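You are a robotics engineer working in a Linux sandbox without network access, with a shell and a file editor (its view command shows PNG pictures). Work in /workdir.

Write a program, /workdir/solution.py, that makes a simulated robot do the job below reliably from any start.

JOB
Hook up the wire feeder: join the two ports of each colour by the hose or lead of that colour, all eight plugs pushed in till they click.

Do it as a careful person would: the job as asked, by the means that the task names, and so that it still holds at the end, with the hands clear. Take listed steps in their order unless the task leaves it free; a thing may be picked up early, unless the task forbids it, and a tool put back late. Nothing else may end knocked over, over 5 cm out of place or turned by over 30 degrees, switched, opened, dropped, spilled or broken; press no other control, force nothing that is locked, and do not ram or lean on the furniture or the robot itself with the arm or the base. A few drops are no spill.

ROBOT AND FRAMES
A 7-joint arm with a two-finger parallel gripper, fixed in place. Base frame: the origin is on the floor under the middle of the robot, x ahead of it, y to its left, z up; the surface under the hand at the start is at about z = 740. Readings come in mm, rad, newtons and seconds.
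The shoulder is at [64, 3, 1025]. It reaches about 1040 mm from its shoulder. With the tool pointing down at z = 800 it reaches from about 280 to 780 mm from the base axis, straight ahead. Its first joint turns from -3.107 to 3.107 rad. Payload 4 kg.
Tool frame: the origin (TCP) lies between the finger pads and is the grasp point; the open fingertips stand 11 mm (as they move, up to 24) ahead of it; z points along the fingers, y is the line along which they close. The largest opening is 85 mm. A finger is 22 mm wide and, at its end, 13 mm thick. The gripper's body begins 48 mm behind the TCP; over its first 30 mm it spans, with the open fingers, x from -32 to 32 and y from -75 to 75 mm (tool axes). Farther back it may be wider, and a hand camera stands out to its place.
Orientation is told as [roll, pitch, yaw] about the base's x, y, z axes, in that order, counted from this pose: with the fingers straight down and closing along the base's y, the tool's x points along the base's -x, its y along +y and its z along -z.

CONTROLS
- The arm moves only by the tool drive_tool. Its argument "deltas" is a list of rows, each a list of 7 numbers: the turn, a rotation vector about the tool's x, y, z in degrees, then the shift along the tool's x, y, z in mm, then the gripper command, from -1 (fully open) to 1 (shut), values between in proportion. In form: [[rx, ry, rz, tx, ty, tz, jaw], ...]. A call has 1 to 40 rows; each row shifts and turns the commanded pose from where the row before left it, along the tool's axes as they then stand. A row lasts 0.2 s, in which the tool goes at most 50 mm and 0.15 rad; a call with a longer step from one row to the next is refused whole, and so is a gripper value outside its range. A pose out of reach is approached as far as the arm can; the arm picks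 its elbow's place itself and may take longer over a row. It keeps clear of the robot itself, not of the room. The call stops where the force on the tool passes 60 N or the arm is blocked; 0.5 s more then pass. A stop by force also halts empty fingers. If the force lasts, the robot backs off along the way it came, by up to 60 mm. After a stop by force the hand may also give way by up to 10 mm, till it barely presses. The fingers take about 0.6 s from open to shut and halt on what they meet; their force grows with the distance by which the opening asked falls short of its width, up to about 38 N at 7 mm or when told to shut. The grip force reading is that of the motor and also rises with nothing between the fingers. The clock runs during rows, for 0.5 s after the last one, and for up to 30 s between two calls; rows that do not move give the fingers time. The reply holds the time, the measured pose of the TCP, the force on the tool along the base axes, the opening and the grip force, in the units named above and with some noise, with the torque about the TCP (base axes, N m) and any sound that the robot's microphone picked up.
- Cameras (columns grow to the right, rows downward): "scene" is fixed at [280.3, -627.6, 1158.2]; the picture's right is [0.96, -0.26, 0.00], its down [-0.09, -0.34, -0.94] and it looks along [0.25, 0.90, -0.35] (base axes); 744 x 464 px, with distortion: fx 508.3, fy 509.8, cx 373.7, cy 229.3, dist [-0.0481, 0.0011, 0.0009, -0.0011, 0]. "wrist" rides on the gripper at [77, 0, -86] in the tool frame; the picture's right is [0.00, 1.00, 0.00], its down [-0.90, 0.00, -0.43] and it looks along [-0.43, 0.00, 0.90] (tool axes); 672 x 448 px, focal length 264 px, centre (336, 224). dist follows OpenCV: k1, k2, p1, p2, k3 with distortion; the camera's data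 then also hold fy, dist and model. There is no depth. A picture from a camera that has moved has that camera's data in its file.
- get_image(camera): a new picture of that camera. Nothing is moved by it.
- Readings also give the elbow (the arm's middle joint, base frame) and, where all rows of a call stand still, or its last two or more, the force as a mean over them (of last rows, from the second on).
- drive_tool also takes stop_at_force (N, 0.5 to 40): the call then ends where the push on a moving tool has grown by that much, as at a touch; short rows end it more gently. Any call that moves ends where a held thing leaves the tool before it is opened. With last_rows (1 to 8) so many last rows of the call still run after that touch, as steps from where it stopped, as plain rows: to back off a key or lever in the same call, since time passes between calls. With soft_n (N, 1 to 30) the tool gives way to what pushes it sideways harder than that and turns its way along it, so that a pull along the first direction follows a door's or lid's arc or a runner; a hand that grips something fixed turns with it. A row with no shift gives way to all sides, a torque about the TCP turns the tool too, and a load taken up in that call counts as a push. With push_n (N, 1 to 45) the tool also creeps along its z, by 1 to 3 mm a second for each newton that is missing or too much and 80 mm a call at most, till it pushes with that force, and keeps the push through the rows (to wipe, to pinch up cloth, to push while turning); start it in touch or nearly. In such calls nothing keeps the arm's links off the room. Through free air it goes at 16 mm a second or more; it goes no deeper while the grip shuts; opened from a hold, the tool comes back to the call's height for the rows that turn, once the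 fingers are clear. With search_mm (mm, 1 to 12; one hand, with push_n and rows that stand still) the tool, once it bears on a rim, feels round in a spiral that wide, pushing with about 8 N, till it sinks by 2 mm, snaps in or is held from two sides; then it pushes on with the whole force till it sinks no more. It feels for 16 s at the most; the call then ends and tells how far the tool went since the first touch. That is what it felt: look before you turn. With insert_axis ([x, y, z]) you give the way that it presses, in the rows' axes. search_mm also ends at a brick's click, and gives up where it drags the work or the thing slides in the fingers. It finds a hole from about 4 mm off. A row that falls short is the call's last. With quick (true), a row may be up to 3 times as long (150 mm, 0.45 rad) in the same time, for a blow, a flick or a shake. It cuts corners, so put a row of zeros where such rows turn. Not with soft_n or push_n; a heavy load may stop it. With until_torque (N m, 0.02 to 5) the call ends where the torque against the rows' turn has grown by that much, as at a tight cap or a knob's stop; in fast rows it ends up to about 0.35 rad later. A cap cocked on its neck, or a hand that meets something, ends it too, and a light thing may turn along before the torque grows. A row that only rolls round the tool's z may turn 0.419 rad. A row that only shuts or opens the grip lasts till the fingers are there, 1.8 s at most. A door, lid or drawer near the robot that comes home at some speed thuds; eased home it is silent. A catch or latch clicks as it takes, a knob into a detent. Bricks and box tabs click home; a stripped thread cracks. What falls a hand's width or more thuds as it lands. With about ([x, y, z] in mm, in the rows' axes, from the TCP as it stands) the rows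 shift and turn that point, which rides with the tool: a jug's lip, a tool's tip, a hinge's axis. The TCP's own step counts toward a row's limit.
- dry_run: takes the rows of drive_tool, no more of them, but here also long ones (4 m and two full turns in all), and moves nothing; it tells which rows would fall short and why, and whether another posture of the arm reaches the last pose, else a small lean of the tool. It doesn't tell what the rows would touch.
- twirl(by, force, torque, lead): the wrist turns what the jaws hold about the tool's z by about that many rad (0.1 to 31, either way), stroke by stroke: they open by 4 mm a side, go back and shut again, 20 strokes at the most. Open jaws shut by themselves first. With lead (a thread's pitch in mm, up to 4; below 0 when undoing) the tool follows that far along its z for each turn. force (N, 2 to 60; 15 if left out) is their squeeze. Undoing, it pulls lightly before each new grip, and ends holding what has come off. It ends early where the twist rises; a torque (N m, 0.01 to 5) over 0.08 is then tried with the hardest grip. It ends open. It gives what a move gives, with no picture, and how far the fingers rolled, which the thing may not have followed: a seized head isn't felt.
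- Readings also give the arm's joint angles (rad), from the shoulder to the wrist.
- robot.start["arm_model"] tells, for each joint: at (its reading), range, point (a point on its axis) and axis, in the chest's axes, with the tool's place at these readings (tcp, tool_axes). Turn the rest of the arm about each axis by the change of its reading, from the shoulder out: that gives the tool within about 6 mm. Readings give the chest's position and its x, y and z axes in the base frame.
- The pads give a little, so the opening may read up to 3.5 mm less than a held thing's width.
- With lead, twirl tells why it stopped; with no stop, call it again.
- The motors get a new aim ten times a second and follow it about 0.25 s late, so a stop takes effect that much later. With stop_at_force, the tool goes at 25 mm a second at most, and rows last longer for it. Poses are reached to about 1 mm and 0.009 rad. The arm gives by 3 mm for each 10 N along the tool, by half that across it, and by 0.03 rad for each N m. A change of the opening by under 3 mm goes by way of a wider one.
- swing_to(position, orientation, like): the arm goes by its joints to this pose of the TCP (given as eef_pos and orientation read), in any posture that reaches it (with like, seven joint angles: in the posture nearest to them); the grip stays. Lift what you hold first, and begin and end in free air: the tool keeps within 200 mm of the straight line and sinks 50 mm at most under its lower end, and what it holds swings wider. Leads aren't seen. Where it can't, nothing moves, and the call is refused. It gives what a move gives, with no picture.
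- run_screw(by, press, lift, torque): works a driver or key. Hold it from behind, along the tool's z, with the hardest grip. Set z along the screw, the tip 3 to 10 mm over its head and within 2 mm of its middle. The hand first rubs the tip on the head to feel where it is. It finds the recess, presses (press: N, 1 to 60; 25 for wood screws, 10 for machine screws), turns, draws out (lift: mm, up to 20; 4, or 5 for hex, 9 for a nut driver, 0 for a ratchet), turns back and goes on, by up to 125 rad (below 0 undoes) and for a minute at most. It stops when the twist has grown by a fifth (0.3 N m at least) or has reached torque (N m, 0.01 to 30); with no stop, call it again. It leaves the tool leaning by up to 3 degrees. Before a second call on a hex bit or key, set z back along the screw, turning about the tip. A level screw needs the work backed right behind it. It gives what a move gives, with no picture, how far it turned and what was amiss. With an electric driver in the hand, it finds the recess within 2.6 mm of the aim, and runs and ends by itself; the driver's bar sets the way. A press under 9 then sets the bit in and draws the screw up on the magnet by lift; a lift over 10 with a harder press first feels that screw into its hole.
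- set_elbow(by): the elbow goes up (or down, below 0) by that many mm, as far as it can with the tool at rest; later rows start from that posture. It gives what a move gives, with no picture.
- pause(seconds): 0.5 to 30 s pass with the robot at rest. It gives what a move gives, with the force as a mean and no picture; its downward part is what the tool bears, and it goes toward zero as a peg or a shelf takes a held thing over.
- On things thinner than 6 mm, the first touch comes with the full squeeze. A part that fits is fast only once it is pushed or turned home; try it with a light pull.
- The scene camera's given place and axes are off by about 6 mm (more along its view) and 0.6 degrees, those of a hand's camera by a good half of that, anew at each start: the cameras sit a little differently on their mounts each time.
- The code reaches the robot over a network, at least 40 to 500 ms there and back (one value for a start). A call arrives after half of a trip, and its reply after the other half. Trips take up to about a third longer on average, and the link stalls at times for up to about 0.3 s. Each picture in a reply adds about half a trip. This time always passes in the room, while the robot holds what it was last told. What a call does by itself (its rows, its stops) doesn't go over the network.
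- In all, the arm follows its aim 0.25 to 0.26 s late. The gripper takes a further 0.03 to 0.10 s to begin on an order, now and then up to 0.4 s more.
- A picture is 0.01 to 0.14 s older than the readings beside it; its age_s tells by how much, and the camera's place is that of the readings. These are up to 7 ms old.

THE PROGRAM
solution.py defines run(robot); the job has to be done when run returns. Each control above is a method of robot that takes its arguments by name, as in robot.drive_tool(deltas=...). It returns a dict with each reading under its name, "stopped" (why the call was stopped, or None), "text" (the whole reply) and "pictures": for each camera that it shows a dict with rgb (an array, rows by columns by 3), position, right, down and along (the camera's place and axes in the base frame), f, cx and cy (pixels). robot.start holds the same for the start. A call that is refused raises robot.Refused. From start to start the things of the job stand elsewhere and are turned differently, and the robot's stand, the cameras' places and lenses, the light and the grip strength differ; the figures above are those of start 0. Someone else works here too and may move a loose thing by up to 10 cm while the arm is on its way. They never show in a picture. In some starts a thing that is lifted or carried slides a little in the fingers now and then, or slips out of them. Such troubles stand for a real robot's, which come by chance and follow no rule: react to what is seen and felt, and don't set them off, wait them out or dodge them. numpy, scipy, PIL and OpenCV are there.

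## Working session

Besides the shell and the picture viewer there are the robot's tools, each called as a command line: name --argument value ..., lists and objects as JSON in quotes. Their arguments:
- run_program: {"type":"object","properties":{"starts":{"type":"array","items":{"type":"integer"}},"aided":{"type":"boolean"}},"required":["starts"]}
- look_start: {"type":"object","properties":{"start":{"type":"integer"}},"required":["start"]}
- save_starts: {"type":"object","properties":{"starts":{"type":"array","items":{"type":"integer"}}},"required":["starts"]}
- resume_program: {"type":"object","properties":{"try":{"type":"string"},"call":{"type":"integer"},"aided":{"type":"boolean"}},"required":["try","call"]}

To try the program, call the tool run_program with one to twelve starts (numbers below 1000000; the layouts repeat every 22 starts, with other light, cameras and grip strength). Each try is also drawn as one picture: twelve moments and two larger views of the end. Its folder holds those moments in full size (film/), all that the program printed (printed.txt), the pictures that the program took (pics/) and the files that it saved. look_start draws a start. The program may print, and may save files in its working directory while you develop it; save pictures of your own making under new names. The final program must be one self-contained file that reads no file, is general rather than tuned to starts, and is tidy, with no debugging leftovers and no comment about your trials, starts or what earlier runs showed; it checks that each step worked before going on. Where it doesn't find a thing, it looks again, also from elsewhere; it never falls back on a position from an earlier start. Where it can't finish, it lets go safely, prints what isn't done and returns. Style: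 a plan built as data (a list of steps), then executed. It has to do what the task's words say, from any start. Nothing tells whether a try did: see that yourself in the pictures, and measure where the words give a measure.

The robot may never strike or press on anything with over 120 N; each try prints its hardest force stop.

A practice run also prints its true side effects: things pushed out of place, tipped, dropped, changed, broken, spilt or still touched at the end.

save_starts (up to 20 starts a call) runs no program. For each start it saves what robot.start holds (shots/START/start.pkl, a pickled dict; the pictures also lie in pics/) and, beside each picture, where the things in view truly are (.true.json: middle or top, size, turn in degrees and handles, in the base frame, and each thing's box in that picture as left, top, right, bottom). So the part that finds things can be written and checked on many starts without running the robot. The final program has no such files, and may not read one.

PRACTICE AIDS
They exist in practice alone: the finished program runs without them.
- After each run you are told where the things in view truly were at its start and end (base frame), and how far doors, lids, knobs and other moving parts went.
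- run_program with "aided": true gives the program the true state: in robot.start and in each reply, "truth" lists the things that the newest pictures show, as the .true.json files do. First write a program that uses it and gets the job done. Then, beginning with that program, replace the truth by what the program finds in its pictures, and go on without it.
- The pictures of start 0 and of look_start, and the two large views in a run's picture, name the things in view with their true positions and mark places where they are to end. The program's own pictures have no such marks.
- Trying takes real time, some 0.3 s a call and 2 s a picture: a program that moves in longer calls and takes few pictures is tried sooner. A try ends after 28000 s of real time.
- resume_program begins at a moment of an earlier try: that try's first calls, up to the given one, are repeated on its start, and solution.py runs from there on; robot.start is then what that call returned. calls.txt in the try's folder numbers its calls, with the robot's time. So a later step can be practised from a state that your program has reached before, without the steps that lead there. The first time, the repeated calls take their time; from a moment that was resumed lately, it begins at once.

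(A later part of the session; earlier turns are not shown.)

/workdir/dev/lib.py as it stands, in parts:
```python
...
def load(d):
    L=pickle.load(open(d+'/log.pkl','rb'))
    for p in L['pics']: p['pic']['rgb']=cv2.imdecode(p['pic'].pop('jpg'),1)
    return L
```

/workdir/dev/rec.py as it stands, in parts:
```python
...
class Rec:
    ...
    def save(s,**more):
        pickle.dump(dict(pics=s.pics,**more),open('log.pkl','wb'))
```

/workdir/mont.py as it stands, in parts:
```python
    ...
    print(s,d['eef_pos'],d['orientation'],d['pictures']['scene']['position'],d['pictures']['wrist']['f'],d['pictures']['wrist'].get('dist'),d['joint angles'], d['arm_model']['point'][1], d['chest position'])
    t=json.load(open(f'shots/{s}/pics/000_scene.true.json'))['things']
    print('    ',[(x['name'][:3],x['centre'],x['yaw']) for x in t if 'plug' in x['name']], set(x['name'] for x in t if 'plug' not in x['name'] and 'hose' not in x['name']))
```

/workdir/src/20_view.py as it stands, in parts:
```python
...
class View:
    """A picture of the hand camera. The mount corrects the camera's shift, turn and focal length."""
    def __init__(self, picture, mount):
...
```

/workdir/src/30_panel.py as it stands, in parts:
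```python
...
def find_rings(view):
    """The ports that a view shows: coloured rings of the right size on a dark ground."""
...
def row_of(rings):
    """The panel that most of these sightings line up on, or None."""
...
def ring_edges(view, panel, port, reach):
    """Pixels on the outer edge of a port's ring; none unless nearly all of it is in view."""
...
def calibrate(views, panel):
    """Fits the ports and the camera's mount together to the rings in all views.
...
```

```bash
cd /workdir && cat src/20_view.py src/30_panel.py
```

```text
# ------------------------------------------------------------------------------ the pictures

# For each colour: the middle and half width of its hues, and its least saturation.
HUES = {"red": (0, 18, 0.42), "green": (137, 27, 0.38), "blue": (221, 16, 0.50), "yellow": (53, 13, 0.54)}
# For each colour: a mix of red, green and blue that is high on it and low on all that is near it.
CONTRAST = {"red": (1.0, -1.0, 0.0), "green": (-1.0, 1.0, 0.0), "blue": (-0.5, -0.5, 1.0), "yellow": (0.5, 0.7, -1.5)}
# Below this row of the picture the fingers are in the way.
CLEAR_ROWS = 245


class View:
    """A picture of the hand camera. The mount corrects the camera's shift, turn and focal length."""

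    def __init__(self, picture, mount):
        self.rgb = picture["rgb"]
        self.centre = np.array([picture["cx"], picture["cy"]], float)
        axes = np.column_stack([picture[name] for name in ("right", "down", "along")])
        self.given = (np.array(picture["position"], float), Rotation.from_matrix(axes).as_matrix(), picture["f"])
        self.remount(mount)
        hsv = cv2.cvtColor(cv2.GaussianBlur(self.rgb.astype(np.float32), (0, 0), 0.6), cv2.COLOR_RGB2HSV)
        hue, saturation, self.value = hsv[..., 0], hsv[..., 1], hsv[..., 2]
        self.masks = {colour: (np.abs(wrap(hue - middle)) < half) & (saturation > least) & (self.value > 35)
                      for colour, (middle, half, least) in HUES.items()}
        self.wood = (hue > 20) & (hue < 85) & (saturation > 0.08) & (saturation < 0.5) & (self.value > 45)

    def remount(self, mount):
        at, axes, focal = self.given
        self.at = at + axes @ mount[:3]
        self.axes = axes @ Rotation.from_rotvec(mount[3:6], degrees=True).as_matrix()
        self.focal = focal + mount[6]

    def project(self, points):
        local = (points - self.at) @ self.axes
        return self.centre + self.focal * local[..., :2] / np.maximum(local[..., 2:], 1.0)

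    def cast(self, pixels, origin, normal):
        """Where the pixels' rays meet a plane."""
        flat = (np.asarray(pixels, float) - self.centre) / self.focal
        rays = np.concatenate([flat, np.ones_like(flat[..., :1])], -1) @ self.axes.T
        return self.at + rays * (((origin - self.at) @ normal) / (rays @ normal))[..., None]

    def contrast(self, colour):
        return cv2.GaussianBlur(self.rgb.astype(np.float32) @ np.float32(CONTRAST[colour]), (0, 0), 0.7)


def sample(image, pixels):
    return ndimage.map_coordinates(image, [pixels[..., 1], pixels[..., 0]], output=float, order=1, cval=0.0)


def find_edges(image, pixels, outward, reach):
    """For each pixel, the place within reach along its normal where the image falls most steeply.

    Gives the places and how far the image falls there (0 where there is no edge).
    """
    offsets = np.arange(-reach - 1.0, reach + 1.01, 0.5)
    profiles = sample(image, pixels[:, None] + outward[:, None] * offsets[:, None])
    fall = profiles[:, :-4] - profiles[:, 4:]
    each, best = np.arange(len(pixels)), fall.argmax(1)
    inner = np.clip(best, 1, fall.shape[1] - 2)
    before, peak, after = (fall[each, inner + shift] for shift in (-1, 0, 1))
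    fine = np.clip((before - after) / np.minimum(2 * (before - 2 * peak + after), -1e-6), -1, 1)
    return pixels + outward * (offsets[inner + 2] + 0.5 * fine)[:, None], np.where(best == inner, peak, 0.0)


# --------------------------------------------------------------------------------- the panel

Port = namedtuple("Port", "colour at")


class Panel:
    """The face that holds the ports. Its yaw is the way a plug goes in."""

    def __init__(self, yaw, ports):
        self.yaw, self.inward, self.along = yaw, heading(yaw), heading(yaw + 90)
        self.ports = sorted(ports, key=lambda port: port.at @ self.along)
        self.origin = np.mean([port.at for port in ports], 0) * [1, 1, 0]

    def place(self, s, d, z):
        s, d, z = (np.asarray(value, float)[..., None] for value in (s, d, z))
        return self.origin + s * self.along - d * self.inward + z * UP

    def s(self, points):
        return (points - self.origin) @ self.along

    def d(self, points):
        return (self.origin - points) @ self.inward

    def ports_of(self, colour):
        return [port for port in self.ports if port.colour == colour]


def find_rings(view):
    """The ports that a view shows: coloured rings of the right size on a dark ground."""
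    rings = []
    for colour, mask in view.masks.items():
        for outline in cv2.findContours(mask.astype(np.uint8), cv2.RETR_EXTERNAL, cv2.CHAIN_APPROX_NONE)[0]:
            hull = cv2.convexHull(outline)
            if len(hull) < 7:
                continue
            centre, sizes, angle = cv2.fitEllipse(hull)
            if not 0 < min(sizes) <= max(sizes) < 300:
                continue
            at = view.cast(centre, PORT_Z * UP, UP)
            depth = (at - view.at) @ view.axes[:, 2]
            if not 0.8 < max(sizes) * depth / view.focal / (2 * RING_RADIUS) < 1.35:
                continue
            turns = np.linspace(0, 2 * np.pi, 32, endpoint=False)
            spokes = np.column_stack([np.cos(turns), np.sin(turns)]) * sizes / 2
            spokes = spokes @ np.array([heading(angle)[:2], heading(angle + 90)[:2]])
            inside, rim = (sample(mask, centre + spokes * share) for share in (0.45, 0.85))
            ground = np.percentile(sample(view.value, centre + spokes * 1.25), 70)
            if (inside.mean() < 0.25 and rim.mean() > 0.55
                    and ground < 0.7 * np.median(sample(view.value, centre + spokes * 0.85))):
                rings.append(Port(colour, at))
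    return rings


def row_of(rings):
    """The panel that most of these sightings line up on, or None."""
    groups = []
    for ring in rings:
        for group in groups:
            if group[0].colour == ring.colour and np.linalg.norm(group[0].at - ring.at) < 25:
                group.append(ring)
                break
        else:
            groups.append([ring])
    ports = [Port(group[0].colour, np.median([ring.at for ring in group], 0)) for group in groups]
    lines = [[port for port in ports if abs((port.at - a.at) @ np.cross(unit(b.at - a.at), UP)) < 12]
             for a, b in itertools.combinations(ports, 2) if np.linalg.norm(b.at - a.at) > 100]
    ports = max(lines, key=len, default=[])
    if len(ports) < 4:
        return None
    points = np.array([port.at for port in ports])
    inward = np.cross(np.linalg.svd(points - points.mean(0))[2][0], UP)
    return Panel(yaw_of(inward * np.sign(inward @ points.mean(0))), ports)


def ring_edges(view, panel, port, reach):
    """Pixels on the outer edge of a port's ring; none unless nearly all of it is in view."""
    turns = np.linspace(0, 2 * np.pi, 40, endpoint=False)
    spokes = np.outer(np.cos(turns), panel.along) + np.outer(np.sin(turns), UP)
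    pixels = view.project(port.at + RING_RADIUS * spokes)
    tangents = np.roll(pixels, -1, 0) - np.roll(pixels, 1, 0)
    outward = tangents[:, ::-1] * [1, -1] / np.linalg.norm(tangents, axis=1)[:, None]
    outward *= np.sign(np.sum(outward * (pixels - pixels.mean(0))))
    edges, falls = find_edges(view.contrast(port.colour), pixels, outward, reach)
    good = falls > max(8.0, 0.4 * np.median(falls))
    good &= (np.abs(edges[:, 0] - view.centre[0]) < view.centre[0] - 4) & (edges[:, 1] > 3) & (edges[:, 1] < CLEAR_ROWS)
    return edges[good] if good.mean() > 0.85 else edges[:0]


def calibrate(views, panel):
    """Fits the ports and the camera's mount together to the rings in all views.

    Gives the panel, the mount and the remaining misfit in pixels.
    """
    mount = np.zeros(7)
    for reach in (9.0, 4.0, 2.5):
        seen = [(view, index, ring_edges(view, panel, port, reach))
                for view in views for index, port in enumerate(panel.ports)]
        seen = [sighting for sighting in seen if len(sighting[2])]
        if len({index for _, index, _ in seen}) < len(panel.ports):
            raise Trouble("a port's ring is not clear in any picture")

        def unpack(values):
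            yaw, origin = panel.yaw + values[7], panel.origin + values[8] * panel.inward
            return Panel(yaw, [Port(port.colour, origin + s * heading(yaw + 90) + values[9] * UP)
                               for port, s in zip(panel.ports, values[12:])])

        def misfit(values):
            fitted = unpack(values)
            for view in views:
                view.remount(values[:7])
            parts = [values[:7] / [4, 4, 4, 0.4, 0.4, 0.4, 1.0], values[11:12]]
            for view, index, edges in seen:
                centre = fitted.ports[index].at
                spokes = view.cast(edges, centre, fitted.inward) - centre
                lengths = np.linalg.norm(spokes, axis=1)
                gaps = np.linalg.norm(edges - view.project(centre + spokes * (values[10] / lengths)[:, None]), axis=1)
                parts.append(gaps * np.sign(lengths - values[10]) - values[11])
            return np.concatenate(parts)

        start = [*mount, 0, 0, panel.ports[0].at[2], RING_RADIUS, 0, *(panel.s(port.at) for port in panel.ports)]
        fit = least_squares(misfit, start, loss="soft_l1", f_scale=0.4, x_scale="jac", max_nfev=30)
        misfit(fit.x)
        panel, mount = unpack(fit.x), fit.x[:7]
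        calibrate.last = fit.x
    return panel, mount, float(np.median(np.abs(fit.fun)))
```

```bash
cd /workdir && cat dev/rec.py dev/lib.py dev/e7.py dev/t2.py dev/mo.py dev/kin.py
```

```text
import pickle, time as _time
class Rec:
    """Development wrapper: records pictures and calls."""
    def __init__(s, robot):
        s.r=robot; s.start=robot.start; s.Refused=robot.Refused; s.pics=[]; s.f=open('log.txt','w'); s.n=0; s.last=robot.start; s.truth=robot.start.get('truth')
    def say(s,*a): print(f"[{s.n} {s.last['time_s']:.0f}s]",*a,file=s.f,flush=True)
    def __getattr__(s,name):
        def call(**k):
            s.n+=1
            r=getattr(s.r,name)(**k)
            if 'eef_pos' in r:
                s.last=r
                extra=' '.join(f"{a}={b}" for a,b in k.items() if a not in('deltas','insert_axis','like','position','orientation'))
                more=' | '.join(l for l in r['text'].split('\n') if l.startswith(('heard','the tool went','stopped')))
                print(f"   {s.n} {r['time_s']:.1f} {name[:5]} {len(k.get('deltas',[]))} {extra} p{r['eef_pos']} o{np.round(np.degrees(r['orientation']),1).tolist()} F{r['force']} w{r['opening']} q7={r['joint angles'][6]} {more[:150]}",file=s.f,flush=True)
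            if name=='get_image':
                p=dict(r['pictures'][k['camera']]); p['jpg']=cv2.imencode('.png',p.pop('rgb'))[1]
                s.pics.append(dict(n=s.n,cam=k['camera'],pic=p,truth=r.get('truth'),reading={a:s.last[a] for a in('eef_pos','orientation','opening')})); s.truth=r.get('truth')
                print(f"   {s.n} picture {len(s.pics)-1} {k['camera']}",file=s.f,flush=True)
            return r
        return call
    def save(s,**more):
        pickle.dump(dict(pics=s.pics,**more),open('log.pkl','wb'))
import glob,pickle,sys,json
for f in sorted(glob.glob('/workdir/src/*.py')): exec(compile(open(f).read(),f,'exec'))
from PIL import Image
np.set_printoptions(precision=2,suppress=True,linewidth=200)
def load(d):
    L=pickle.load(open(d+'/log.pkl','rb'))
    for p in L['pics']: p['pic']['rgb']=cv2.imdecode(p['pic'].pop('jpg'),1)
    return L
def camera_pose(at,yaw,tilt):
    p=Pose(np.zeros(3),yaw,tilt); return Pose(at-p.axes@[77,0,-86],yaw,tilt)
def run(robot):
    robot=Rec(robot)
    try: body(robot)
    finally: robot.save()
def body(robot):
    arm=Arm(robot); mount=np.zeros(7)
    look=lambda: View(robot.get_image(camera='wrist')['pictures']['wrist'],mount)
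    arm.swing(*STRAIGHT_WRIST); arm.swing(*HOME)
    arm.go(Pose(np.array([420.,190,1000]),20,20))
    rings=find_rings(look()); P=row_of(rings); robot.say(len(rings),P.yaw,P.origin)
    views=[]
    for s,d,z,yaw,tilt in [(-170,190,930,0,22),(-60,170,900,-35,22),(-230,150,880,35,25),(-20,120,930,0,0),(-30,160,900,35,22),(200,160,900,-35,22),(170,130,880,0,15)]:
        arm.go(camera_pose(P.place(s,d,z),P.yaw+yaw,tilt)); views.append(look())
    P=row_of([r for v in views for r in find_rings(v)]); robot.say(len(P.ports),P.yaw,P.origin)
    arm.go(arm.pose.shifted(200*UP))
    for s,d,tilt in [(330,250,4),(220,80,-20),(80,250,4),(-60,80,-20),(-200,250,4),(-340,80,-20),(-450,250,4)]:
        arm.go(camera_pose(P.place(s,d,1130),P.yaw,tilt)); look()
    T=[t for t in robot.get_image(camera='scene')['truth'] if 'plug' in t['name']]
    for col in COLOURS:
        t=[t for t in T if t['name'].startswith(col) and P.d(np.array(t['centre']))>70 and np.hypot(*t['centre'][:2])<740]
        if not t: continue
        t=t[0]; c=np.array(t['centre']); yaw=t['yaw']+90; az=yaw_of(c); yaw=az+40+wrap(yaw-az-40)
        if not -130<yaw-az<200: continue
        robot.say(col,c,yaw)
        arm.width=30
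        a=camera_pose(c+170*UP-20*heading(yaw),yaw,-15); arm.go(arm.pose._replace(at=arm.at*[1,1,0]+950*UP),a.shifted(100*UP),a); look()
        arm.go(Pose(c+55*UP,yaw,10)); look()
exec(open('dev/lib.py').read())
import time
for d in sorted(glob.glob('runs/010*')):
    L=load(d); V=[View(p['pic'],np.zeros(7)) for p in L['pics'][1:8]]
    P=row_of([r for v in V for r in find_rings(v)]); t=time.time()
    P,m,e=calibrate(V,P); print(d,round(P.yaw,2),P.origin,'z',P.ports[0].at[2].round(2),np.diff([P.s(p.at) for p in P.ports]),'\n   ',m,calibrate.last[10:12],round(e,3),round(time.time()-t,1),[sum(len(ring_edges(v,P,p,2.5))>0 for p in P.ports) for v in V])
import sys,numpy as np,cv2
from PIL import Image
# mo.py out cols scale files...
out=sys.argv[1]; cols=int(sys.argv[2]); sc=float(sys.argv[3]); ims=[]
for f in sys.argv[4:]:
    im=np.array(Image.open(f).convert('RGB')); im=cv2.resize(im,(int(672*sc),int(448*sc)),interpolation=cv2.INTER_AREA if sc<1 else cv2.INTER_CUBIC)
    cv2.putText(im,f.split('/')[-1][:-4],(5,18),0,.55,(255,0,255),2); ims.append(im)
while len(ims)%cols: ims.append(ims[0]*0)
Image.fromarray(np.vstack([np.hstack(ims[i:i+cols]) for i in range(0,len(ims),cols)])).save(out)
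import pickle,numpy as np
from scipy.spatial.transform import Rotation as Rot
from scipy.optimize import least_squares
exec(open('dev/base.py').read())
d=pickle.load(open('shots/0/start.pkl','rb')); m=d['arm_model']; ch=np.array(d['chest position'])
at=np.array(m['at']);P=np.array(m['point']);A=np.array(m['axis']);A/=np.linalg.norm(A,axis=1)[:,None];rg=np.array(m['range'])
def fk(q):
    R=np.eye(3);t=np.zeros(3);pts=[]
    for i in range(7):
        pts.append(R@P[i]+t+ch)
        Ri=Rot.from_rotvec(A[i]*(q[i]-at[i])).as_matrix()
        t=t+R@(P[i]-Ri@P[i]);R=R@Ri
    return R@m['tcp']+t+ch,R@np.array(m['tool_axes']).T,np.array(pts)
def ik(p,R,q0,w=.5):
    def f(q):
        a,b,_=fk(q); return np.r_[a-p,300*Rot.from_matrix(b@R.T).as_rotvec(),w*(q-q0)]
    r=least_squares(f,np.clip(q0,rg[:,0]+.01,rg[:,1]-.01),bounds=(rg[:,0],rg[:,1])); return r.x,np.linalg.norm(r.fun[:6])
if __name__=='__main__':
    for s in [1,2,11]:
        e=pickle.load(open(f'shots/{s}/start.pkl','rb')); print(fk(np.array(e['joint angles']))[0],e['eef_pos'])
    np.set_printoptions(precision=2,suppress=True,linewidth=200)
    for name,q0 in [('A',[-.3,.7,-1.0,1.4,.7-np.pi,-1.4,-.6]),('B',[1.0,.7,1.0,1.4,np.pi-.7,-1.4,.6])]:
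      print(name)
      for p in [(500,200,950),(620,420,795),(620,-40,795),(400,150,765),(590,620,765),(600,-280,765),(780,0,765),(150,460,765)]:
        for yaw in [-90,0,90]:
            q=np.array(q0);az=np.arctan2(p[1],p[0]-60);q[0]+=az-.4;q[6]+=np.radians(yaw)-az+.4
            q,e=ik(np.array(p),toolR(yaw,15),q); print(p,yaw,q,round(e,1),fk(q)[2][3])
```

```bash
cd /workdir && cat shots/0/pics/000_scene.true.json | head -80; ls shots/0 shots/0/pics; ls runs/010_start21/pics; cat runs/010_start21/log.txt
```

```text
{"time_s": 0.0, "things": [{"name": "red water hose", "centre": [627.0, 301.0, 744.0], "corners": [[595.0, 170.0, 749.0], [643.0, 434.0, 749.0], [643.0, 434.0, 749.0], [595.0, 170.0, 749.0]], "top_z": 749.0, "box": [398, 220, 422, 268]}, {"name": "red hose plug", "centre": [643.0, 462.0, 749.0], "size": [18.0, 18.0, 59.0], "yaw": -1.0, "tilt": 90, "foot_top_z": [736.0, 761.0], "box": [391, 211, 402, 222]}, {"name": "red hose plug", "centre": [585.0, 144.0, 749.0], "size": [18.0, 18.0, 59.0], "yaw": 160.0, "tilt": 90, "foot_top_z": [736.0, 761.0], "box": [415, 268, 425, 286]}, {"name": "blue water hose", "centre": [542.0, 497.0, 744.0], "corners": [[535.0, 332.0, 749.0], [583.0, 658.0, 749.0], [583.0, 658.0, 749.0], [535.0, 332.0, 749.0]], "top_z": 749.0, "box": [343, 194, 365, 240]}, {"name": "blue hose plug", "centre": [587.0, 685.0, 749.0], "size": [18.0, 18.0, 59.0], "yaw": -8.0, "tilt": 90, "foot_top_z": [740.0, 758.0], "box": [347, 187, 355, 198]}, {"name": "blue hose plug", "centre": [533.0, 305.0, 749.0], "size": [18.0, 18.0, 59.0], "yaw": 177.0, "tilt": 90, "foot_top_z": [740.0, 758.0], "box": [363, 239, 375, 253]}, {"name": "green gas hose", "centre": [515.0, 43.0, 744.0], "corners": [[550.0, -87.0, 749.0], [550.0, -87.0, 749.0], [489.0, 176.0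, 749.0], [489.0, 176.0, 749.0]], "top_z": 749.0, "box": [363, 275, 453, 352]}, {"name": "green hose plug", "centre": [483.0, 203.0, 749.0], "size": [18.0, 18.0, 59.0], "yaw": 13.0, "tilt": 90, "foot_top_z": [740.0, 758.0], "box": [348, 262, 366, 278]}, {"name": "green hose plug", "centre": [556.0, -114.0, 749.0], "size": [18.0, 18.0, 59.0], "yaw": -167.0, "tilt": 90, "foot_top_z": [740.0, 758.0], "box": [452, 348, 483, 376]}, {"name": "yellow control lead", "centre": [442.0, 26.0, 744.0], "corners": [[496.0, -131.0, 749.0], [496.0, -131.0, 749.0], [420.0, 190.0, 749.0], [420.0, 190.0, 749.0]], "top_z": 749.0, "box": [323, 275, 428, 378]}, {"name": "yellow plug", "centre": [413.0, 216.0, 749.0], "size": [18.0, 18.0, 59.0], "yaw": 13.0, "tilt": 90, "foot_top_z": [740.0, 758.0], "box": [310, 263, 327, 280]}, {"name": "yellow plug", "centre": [503.0, -158.0, 749.0], "size": [18.0, 18.0, 59.0], "yaw": -167.0, "tilt": 90, "foot_top_z": [740.0, 758.0], "box": [426, 374, 460, 406]}]}shots/0:
pics
start.pkl

shots/0/pics:
000_scene.json
000_scene.png
000_scene.true.json
000_wrist.json
000_wrist.png
000_wrist.true.json
000_scene.json
000_scene.png
000_wrist.json
000_wrist.png
005_wrist.json
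005_wrist.png
007_wrist.json
007_wrist.png
010_wrist.json
010_wrist.png
012_wrist.json
012_wrist.png
015_wrist.json
015_wrist.png
017_wrist.json
017_wrist.png
020_wrist.json
020_wrist.png
022_wrist.json
022_wrist.png
026_wrist.json
026_wrist.png
029_wrist.json
029_wrist.png
031_wrist.json
031_wrist.png
034_wrist.json
034_wrist.png
036_wrist.json
036_wrist.png
   1 4.5 swing 0  p[560.1, 99.8, 1169.9] o[-0.2, -57.1, 10.1] F[0.2, -0.5, -0.1] w85.0 q7=2.604 
   2 17.1 swing 0  p[479.9, 199.3, 1050.2] o[-0.1, -9.9, 10.0] F[-0.4, -1.1, -0.4] w85.0 q7=-0.717 
   3 18.6 drive 4  p[420.9, 190.3, 999.7] o[0.2, -20.1, 19.9] F[-0.3, 0.1, 0.2] w85.0 q7=-0.604 
   4 picture 0 wrist
[4 19s] 7 44.34897333285922 [558.21665252 293.8550626    0.        ]
   5 21.4 drive 8  p[615.1, 111.1, 877.4] o[-0.1, -21.9, 44.6] F[0.9, 0.7, 0.4] w85.0 q7=0.003 
   6 picture 1 wrist
   7 24.1 drive 7  p[581.1, 149.6, 850.4] o[0.3, -22.1, 9.1] F[-0.2, -0.4, 0.6] w85.0 q7=-0.997 
   8 picture 2 wrist
   9 27.7 drive 12  p[631.4, 129.8, 834.0] o[-0.1, -25.0, 79.5] F[0.0, -0.7, -0.1] w85.0 q7=0.733 
   10 picture 3 wrist
   11 30.4 drive 8  p[540.0, 250.2, 844.0] o[-0.2, 0.0, 44.4] F[0.6, 0.0, 0.2] w85.0 q7=-0.278 
   12 picture 4 wrist
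   13 33.4 drive 8  p[484.1, 263.0, 849.1] o[0.1, -22.0, 79.2] F[-0.2, 0.5, -0.3] w85.0 q7=0.166 
   14 picture 5 wrist
   15 37.0 drive 12  p[406.7, 343.2, 848.8] o[-0.2, -21.8, 9.4] F[0.0, -0.4, 0.3] w85.0 q7=-1.684 
   16 picture 6 wrist
   17 39.6 drive 7  p[415.5, 392.1, 816.7] o[0.2, -14.9, 44.4] F[0.0, 0.2, 0.1] w85.0 q7=-0.902 
   18 picture 7 wrist
[18 40s] 9 44.294789528157516 [517.30725849 340.700595     0.        ]
   19 42.3 drive 7  p[415.7, 391.1, 1016.8] o[0.2, -14.9, 44.4] F[0.1, -0.1, -0.5] w85.0 q7=-0.567 
   20 44.6 drive 8  p[165.8, 461.0, 1049.5] o[-0.2, -4.2, 44.1] F[-1.0, -1.0, 0.4] w85.0 q7=-1.014 
   21 picture 8 wrist
   22 47.6 drive 6  p[335.3, 472.3, 1022.8] o[0.3, 19.8, 44.4] F[-0.1, 0.3, 0.1] w85.0 q7=-0.447 
   23 picture 9 wrist
   24 50.4 drive 7  p[343.1, 281.0, 1051.1] o[-0.4, -3.9, 44.6] F[0.2, 0.1, 0.9] w85.0 q7=-0.253 
   25 picture 10 wrist
   26 53.3 drive 7  p[531.4, 272.0, 1021.5] o[0.1, 20.1, 44.2] F[0.2, -0.3, -0.3] w85.0 q7=0.082 
   27 picture 11 wrist
   28 55.9 drive 7  p[536.5, 81.5, 1048.6] o[0.2, -3.9, 44.5] F[0.0, -0.8, 0.5] w85.0 q7=0.401 
   29 picture 12 wrist
   30 58.6 drive 7  p[665.7, 72.8, 1031.2] o[-0.1, 11.9, 44.3] F[1.1, 0.0, 0.5] w85.0 q7=0.595 
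```

View /workdir/start0/pics/000_scene.png

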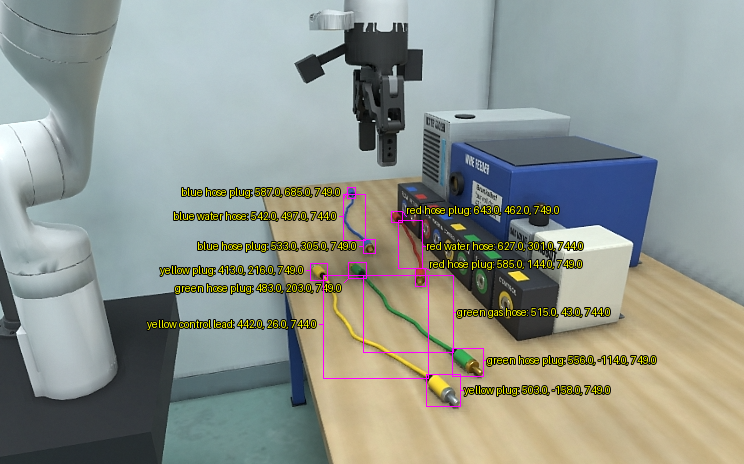

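```bash
cd /workdir && cat > dev/lay.py <<'E'
exec(open('dev/lib.py').read())
ims=[]
for s in range(22):
    im=np.array(Image.open(f'shots/{s}/pics/000_scene.png').convert('RGB'))[90:440,200:680]
    im=cv2.resize(im,(400,292),interpolation=cv2.INTER_AREA); cv2.putText(im,str(s),(5,22),0,.8,(255,0,255),2); ims.append(im)
while len(ims)%12: ims.append(ims[0]*0)
for k in range(2):
    Image.fromarray(np.vstack([np.hstack(ims[i:i+4]) for i in range(12*k,12*k+12,4)])).save(f'v/lay{k}.png')
for s in range(22):
    T=json.load(open(f'shots/{s}/pics/000_scene.true.json'))['things']
    print(s,' | '.join(f"{t['name'][0]} {t['centre'][0]:.0f},{t['centre'][1]:.0f},{t['centre'][2]:.0f} r{np.hypot(t['centre'][0]-60,t['centre'][1]):.0f}" for t in T if 'plug' in t['name']))
E
python3 dev/lay.py
```

```text
0 r 643,462,749 r744 | r 585,144,749 r544 | b 587,685,749 r864 | b 533,305,749 r563 | g 483,203,749 r469 | g 556,-114,749 r509 | y 413,216,749 r414 | y 503,-158,749 r470
1 r 546,469,749 r675 | r 481,151,749 r447 | b 398,555,749 r650 | b 413,171,749 r392 | g 551,121,749 r506 | g 640,-193,749 r611 | y 625,94,749 r573 | y 592,-286,749 r604
2 r 576,598,749 r790 | r 620,276,749 r624 | b 489,659,749 r786 | b 547,278,749 r561 | g 625,129,749 r580 | g 639,-196,749 r611 | y 461,155,749 r430 | y 430,-229,749 r435
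3 r 590,485,749 r718 | r 618,161,749 r581 | b 538,582,749 r753 | b 451,207,749 r442 | g 571,130,749 r527 | g 639,-188,749 r609 | y 509,110,749 r462 | y 495,-275,749 r515
4 r 540,524,749 r711 | r 576,201,749 r554 | b 465,641,749 r758 | b 513,259,749 r522 | g 454,265,749 r475 | g 550,-46,749 r492 | y 469,129,749 r429 | y 559,-246,749 r556
5 r 597,554,749 r772 | r 571,230,749 r560 | b 478,522,749 r669 | b 402,145,749 r371 | g 583,149,749 r544 | g 626,-173,749 r592 | y 514,217,749 r503 | y 416,-155,749 r388
6 r 299,414,749 r478 | r 433,118,749 r391 | b 89,473,749 r474 | b 359,198,749 r359 | g 578,221,749 r563 | g 844,35,749 r785 | y 451,278,749 r480 | y 792,99,749 r739
7 r 617,600,749 r819 | r 536,285,749 r555 | b 436,565,749 r679 | b 405,181,749 r390 | g 564,107,749 r515 | g 519,-215,749 r507 | y 485,148,749 r450 | y 406,-229,749 r415
8 r 664,531,749 r804 | r 573,219,749 r558 | b 425,523,749 r638 | b 410,138,749 r376 | g 491,166,749 r462 | g 491,-159,749 r459 | y 623,178,749 r590 | y 649,-206,749 r624
9 r 574,612,749 r799 | r 589,287,749 r602 | b 435,625,749 r729 | b 544,256,749 r548 | g 608,97,749 r557 | g 641,-226,749 r623 | y 436,270,749 r463 | y 539,-101,749 r490
10 r 245,519,749 r551 | r 460,276,749 r486 | b 165,450,749 r462 | b 426,167,749 r402 | g 539,232,749 r532 | g 770,3,749 r710 | y 367,167,749 r349 | y 686,-49,749 r628
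11 r 688,611,749 r876 | r 603,298,749 r619 | b 499,529,749 r687 | b 396,158,749 r371 | g 581,163,749 r546 | g 632,-158,749 r593 | y 465,271,749 r487 | y 502,-112,749 r456
12 r 564,488,749 r702 | r 614,167,749 r579 | b 684,711,749 r946 | b 622,331,749 r652 | g 488,251,749 r496 | g 426,-68,749 r372 | y 539,101,749 r490 | y 570,-283,749 r583
13 r 568,618,749 r800 | r 603,295,749 r618 | b 503,663,749 r797 | b 506,278,749 r526 | g 570,166,749 r536 | g 565,-159,749 r529 | y 452,121,749 r410 | y 564,-247,749 r561
14 r 611,534,749 r767 | r 570,211,749 r552 | b 502,659,749 r794 | b 478,275,749 r500 | g 470,153,749 r438 | g 592,-149,749 r552 | y 626,128,749 r580 | y 607,-257,749 r604
15 r 596,518,749 r745 | r 618,194,749 r591 | b 476,541,749 r682 | b 471,156,749 r440 | g 619,113,749 r570 | g 583,-210,749 r564 | y 549,214,749 r534 | y 512,-169,749 r483
16 r 227,516,749 r542 | r 473,303,749 r512 | b 100,391,749 r393 | b 421,179,749 r403 | g 522,230,749 r516 | g 768,18,749 r708 | y 334,197,749 r337 | y 583,-97,749 r532
17 r 237,602,749 r627 | r 453,359,749 r532 | b 180,578,749 r590 | b 418,275,749 r451 | g 378,219,749 r386 | g 650,42,749 r591 | y 517,178,749 r490 | y 846,-21,749 r786
18 r 666,607,749 r858 | r 597,290,749 r610 | b 521,665,749 r809 | b 533,280,749 r550 | g 571,157,749 r535 | g 588,-168,749 r554 | y 502,178,749 r476 | y 418,-198,749 r409
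19 r 219,512,749 r536 | r 455,289,749 r489 | b 289,263,749 r349 | b 512,-55,749 r455 | g 357,257,749 r393 | g 561,6,749 r501 | y 504,219,749 r495 | y 783,-47,749 r725
20 r 474,489,749 r641 | r 407,171,749 r387 | b 584,632,749 r821 | b 534,250,749 r536 | g 439,271,749 r466 | g 499,-48,749 r442 | y 487,244,749 r492 | y 587,-128,749 r542
21 r 278,602,749 r640 | r 446,324,749 r504 | b 146,462,749 r470 | b 423,195,749 r412 | g 506,249,749 r511 | g 765,52,749 r707 | y 411,118,749 r370 | y 737,-86,749 r682
```

View /workdir/v/lay0.png

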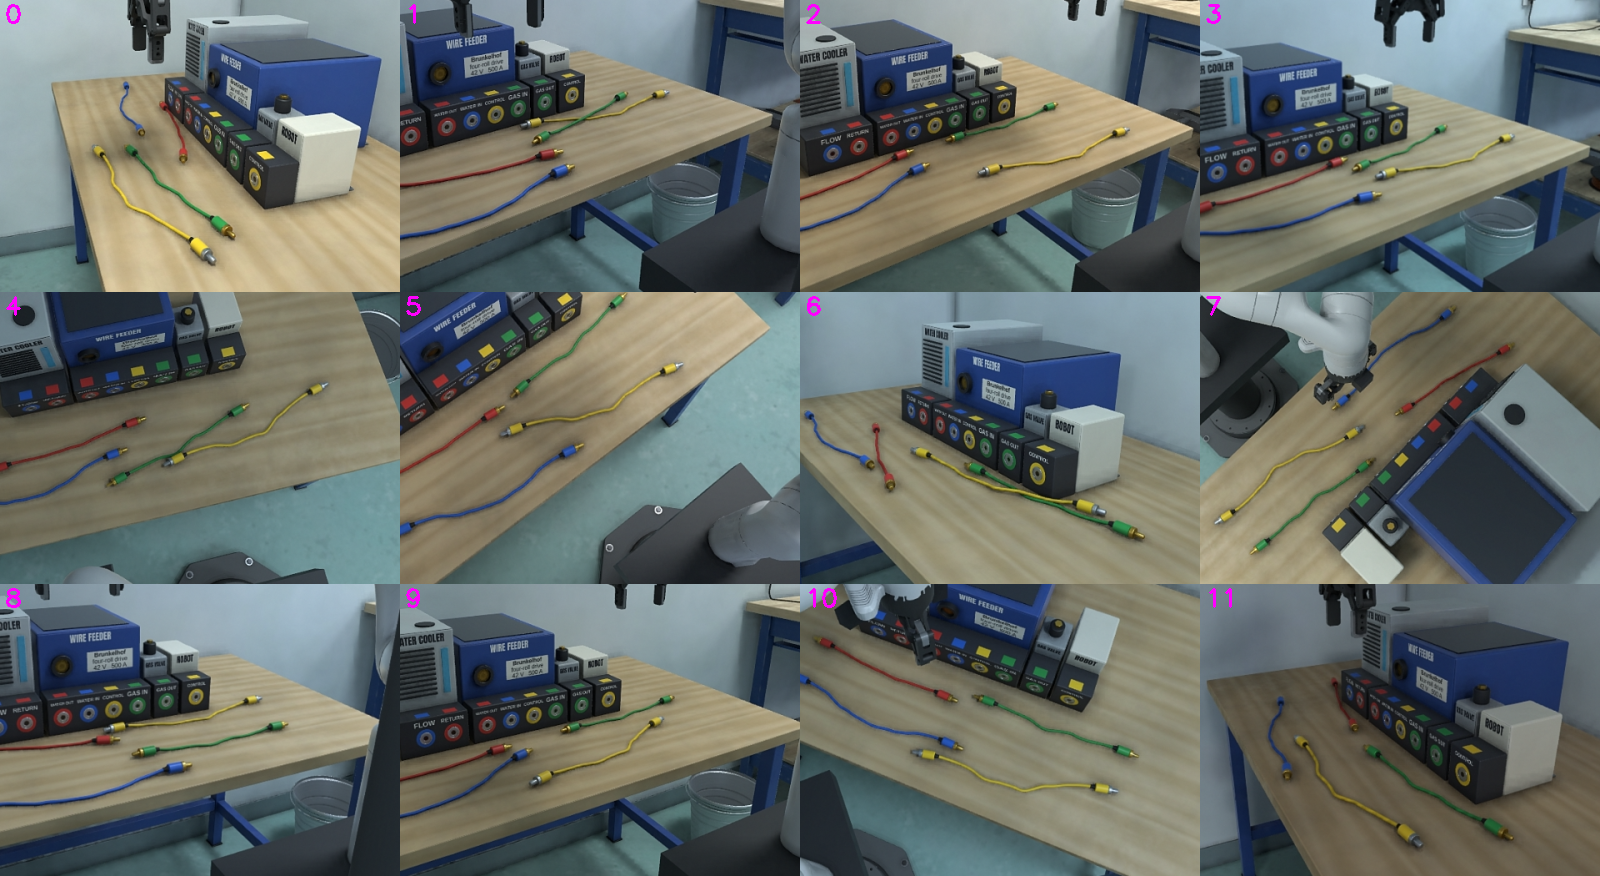

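View /workdir/v/lay1.png

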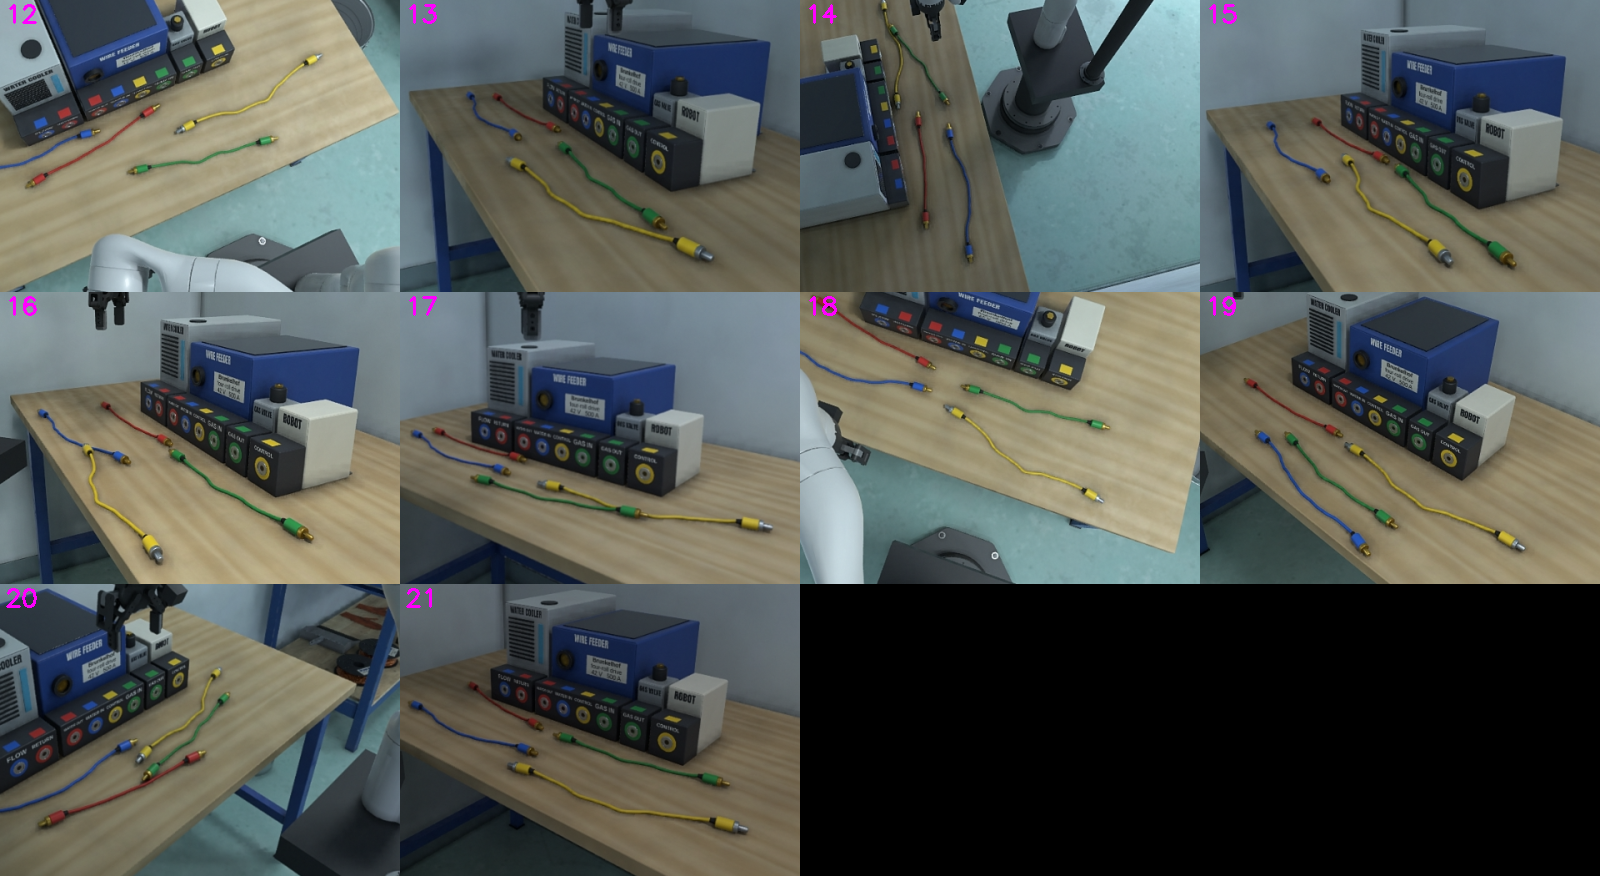

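```bash
cd /workdir && python3 dev/mo.py v/m.png 3 0.8 $(ls runs/010_start21/pics/*wrist.png | sed -n 2,13p)
```

```text
(no output)
```

View /workdir/v/m.png

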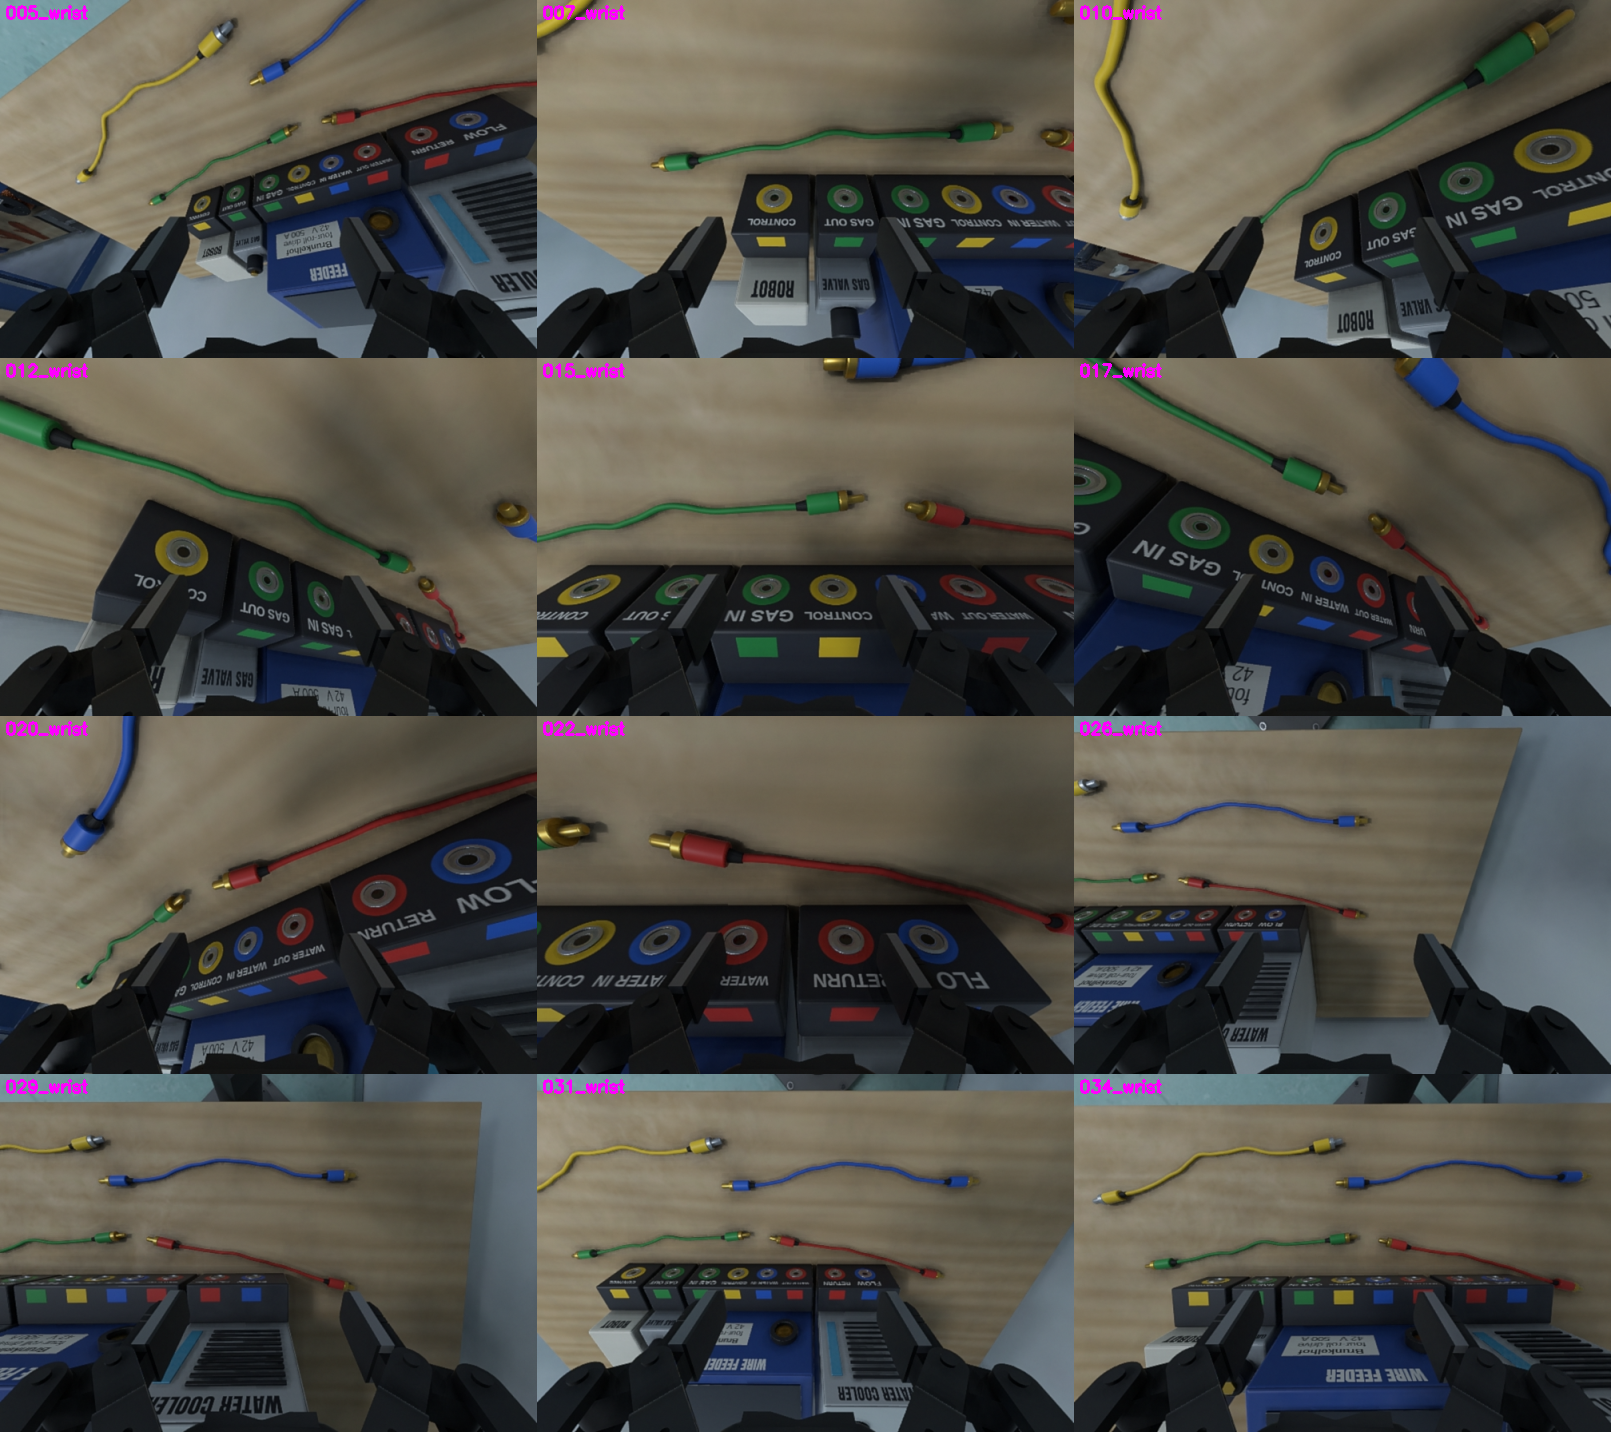

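```bash
cd /workdir && python3 - <<'E'
import re
s=open('src/20_view.py').read()
s=s.replace('''# Below this row of the picture the fingers are in the way.
CLEAR_ROWS = 245
''','')
s=s.replace('''    def __init__(self, picture, mount):
        self.rgb = picture["rgb"]
''','''    def __init__(self, picture, mount, opening):
        self.rgb, self.opening = picture["rgb"], opening
''')
s=s.replace('''    def contrast(self, colour):''','''    def clear(self, pixels):
        """Tells for each pixel whether it is in the picture and not on the hand."""
        across, row = np.abs(pixels[..., 0] - self.centre[0]), pixels[..., 1]
        below = row - self.centre[1] - 18 - 0.15 * self.opening
        finger = (below > 0) & (across > 0.97 * self.opening - 6) & (across < 1.15 * self.opening + 40 + 1.6 * below)
        return (across < self.centre[0] - 4) & (row > 3) & (below < 90) & ~finger

    def contrast(self, colour):''')
open('src/20_view.py','w').write(s)
s=open('src/30_panel.py').read()
s=s.replace('''    good = falls > max(8.0, 0.4 * np.median(falls))
    good &= (np.abs(edges[:, 0] - view.centre[0]) < view.centre[0] - 4) & (edges[:, 1] > 3) & (edges[:, 1] < CLEAR_ROWS)
    return edges[good] if good.mean() > 0.85 else edges[:0]''','''    good = (falls > max(8.0, 0.4 * np.median(falls))) & view.clear(edges)
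    return edges[good] if good.mean() > 0.8 else edges[:0]''')
open('src/30_panel.py','w').write(s)
E
cat > dev/t2.py <<'E'
exec(open('dev/lib.py').read())
import time
for d in sorted(glob.glob('runs/010*')):
    L=load(d); V=[View(p['pic'],np.zeros(7),p['reading']['opening']) for p in L['pics'][0:8]]
    P=row_of([r for v in V for r in find_rings(v)]); t=time.time(); print(len(P.ports),[p.colour[0] for p in P.ports])
    try: P,m,e=calibrate(V,P)
    except Trouble as x: print(x); continue
    print(d,round(P.yaw,2),P.origin,'z',P.ports[0].at[2].round(2),np.diff([P.s(p.at) for p in P.ports]),'\n   ',m,calibrate.last[10:12],round(e,3),round(time.time()-t,1),[sum(len(ring_edges(v,P,p,2.5))>0 for p in P.ports) for v in V])
E
python3 dev/t2.py
```

```text
8 ['y', 'g', 'g', 'y', 'b', 'r', 'r', 'b']
runs/010_start1 -0.02 [651.93 199.1    0.  ] z 779.81 [79.94 73.19 57.87 57.99 57.96 78.08 59.7 ] 
    [-1.72 -0.82  1.26  0.01  0.37  0.02  0.13] [19.83  0.52] 0.162 2.0 [7, 5, 3, 3, 2, 4, 3, 2]
8 ['y', 'g', 'g', 'y', 'b', 'r', 'r', 'b']
runs/010_start11 -0.01 [651.53 198.51   0.  ] z 779.87 [79.91 73.18 57.82 57.95 57.93 78.18 60.07] 
    [-5.2  -1.2  -2.25 -0.45  0.28  0.06  0.43] [19.9   0.19] 0.119 2.6 [7, 5, 3, 3, 2, 4, 3, 2]
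9 ['y', 'g', 'g', 'y', 'b', 'r', 'r', 'b', 'b']
a port's ring is not clear in any picture
8 ['y', 'g', 'g', 'y', 'b', 'r', 'r', 'b']
runs/010_start6 45.02 [532.57 318.49   0.  ] z 780.59 [79.96 73.18 57.95 57.97 58.04 77.88 60.21] 
    [-0.71  1.85  1.75 -0.28  0.35 -0.07  0.19] [19.88  0.35] 0.12 2.2 [7, 5, 3, 3, 2, 4, 3, 2]
```

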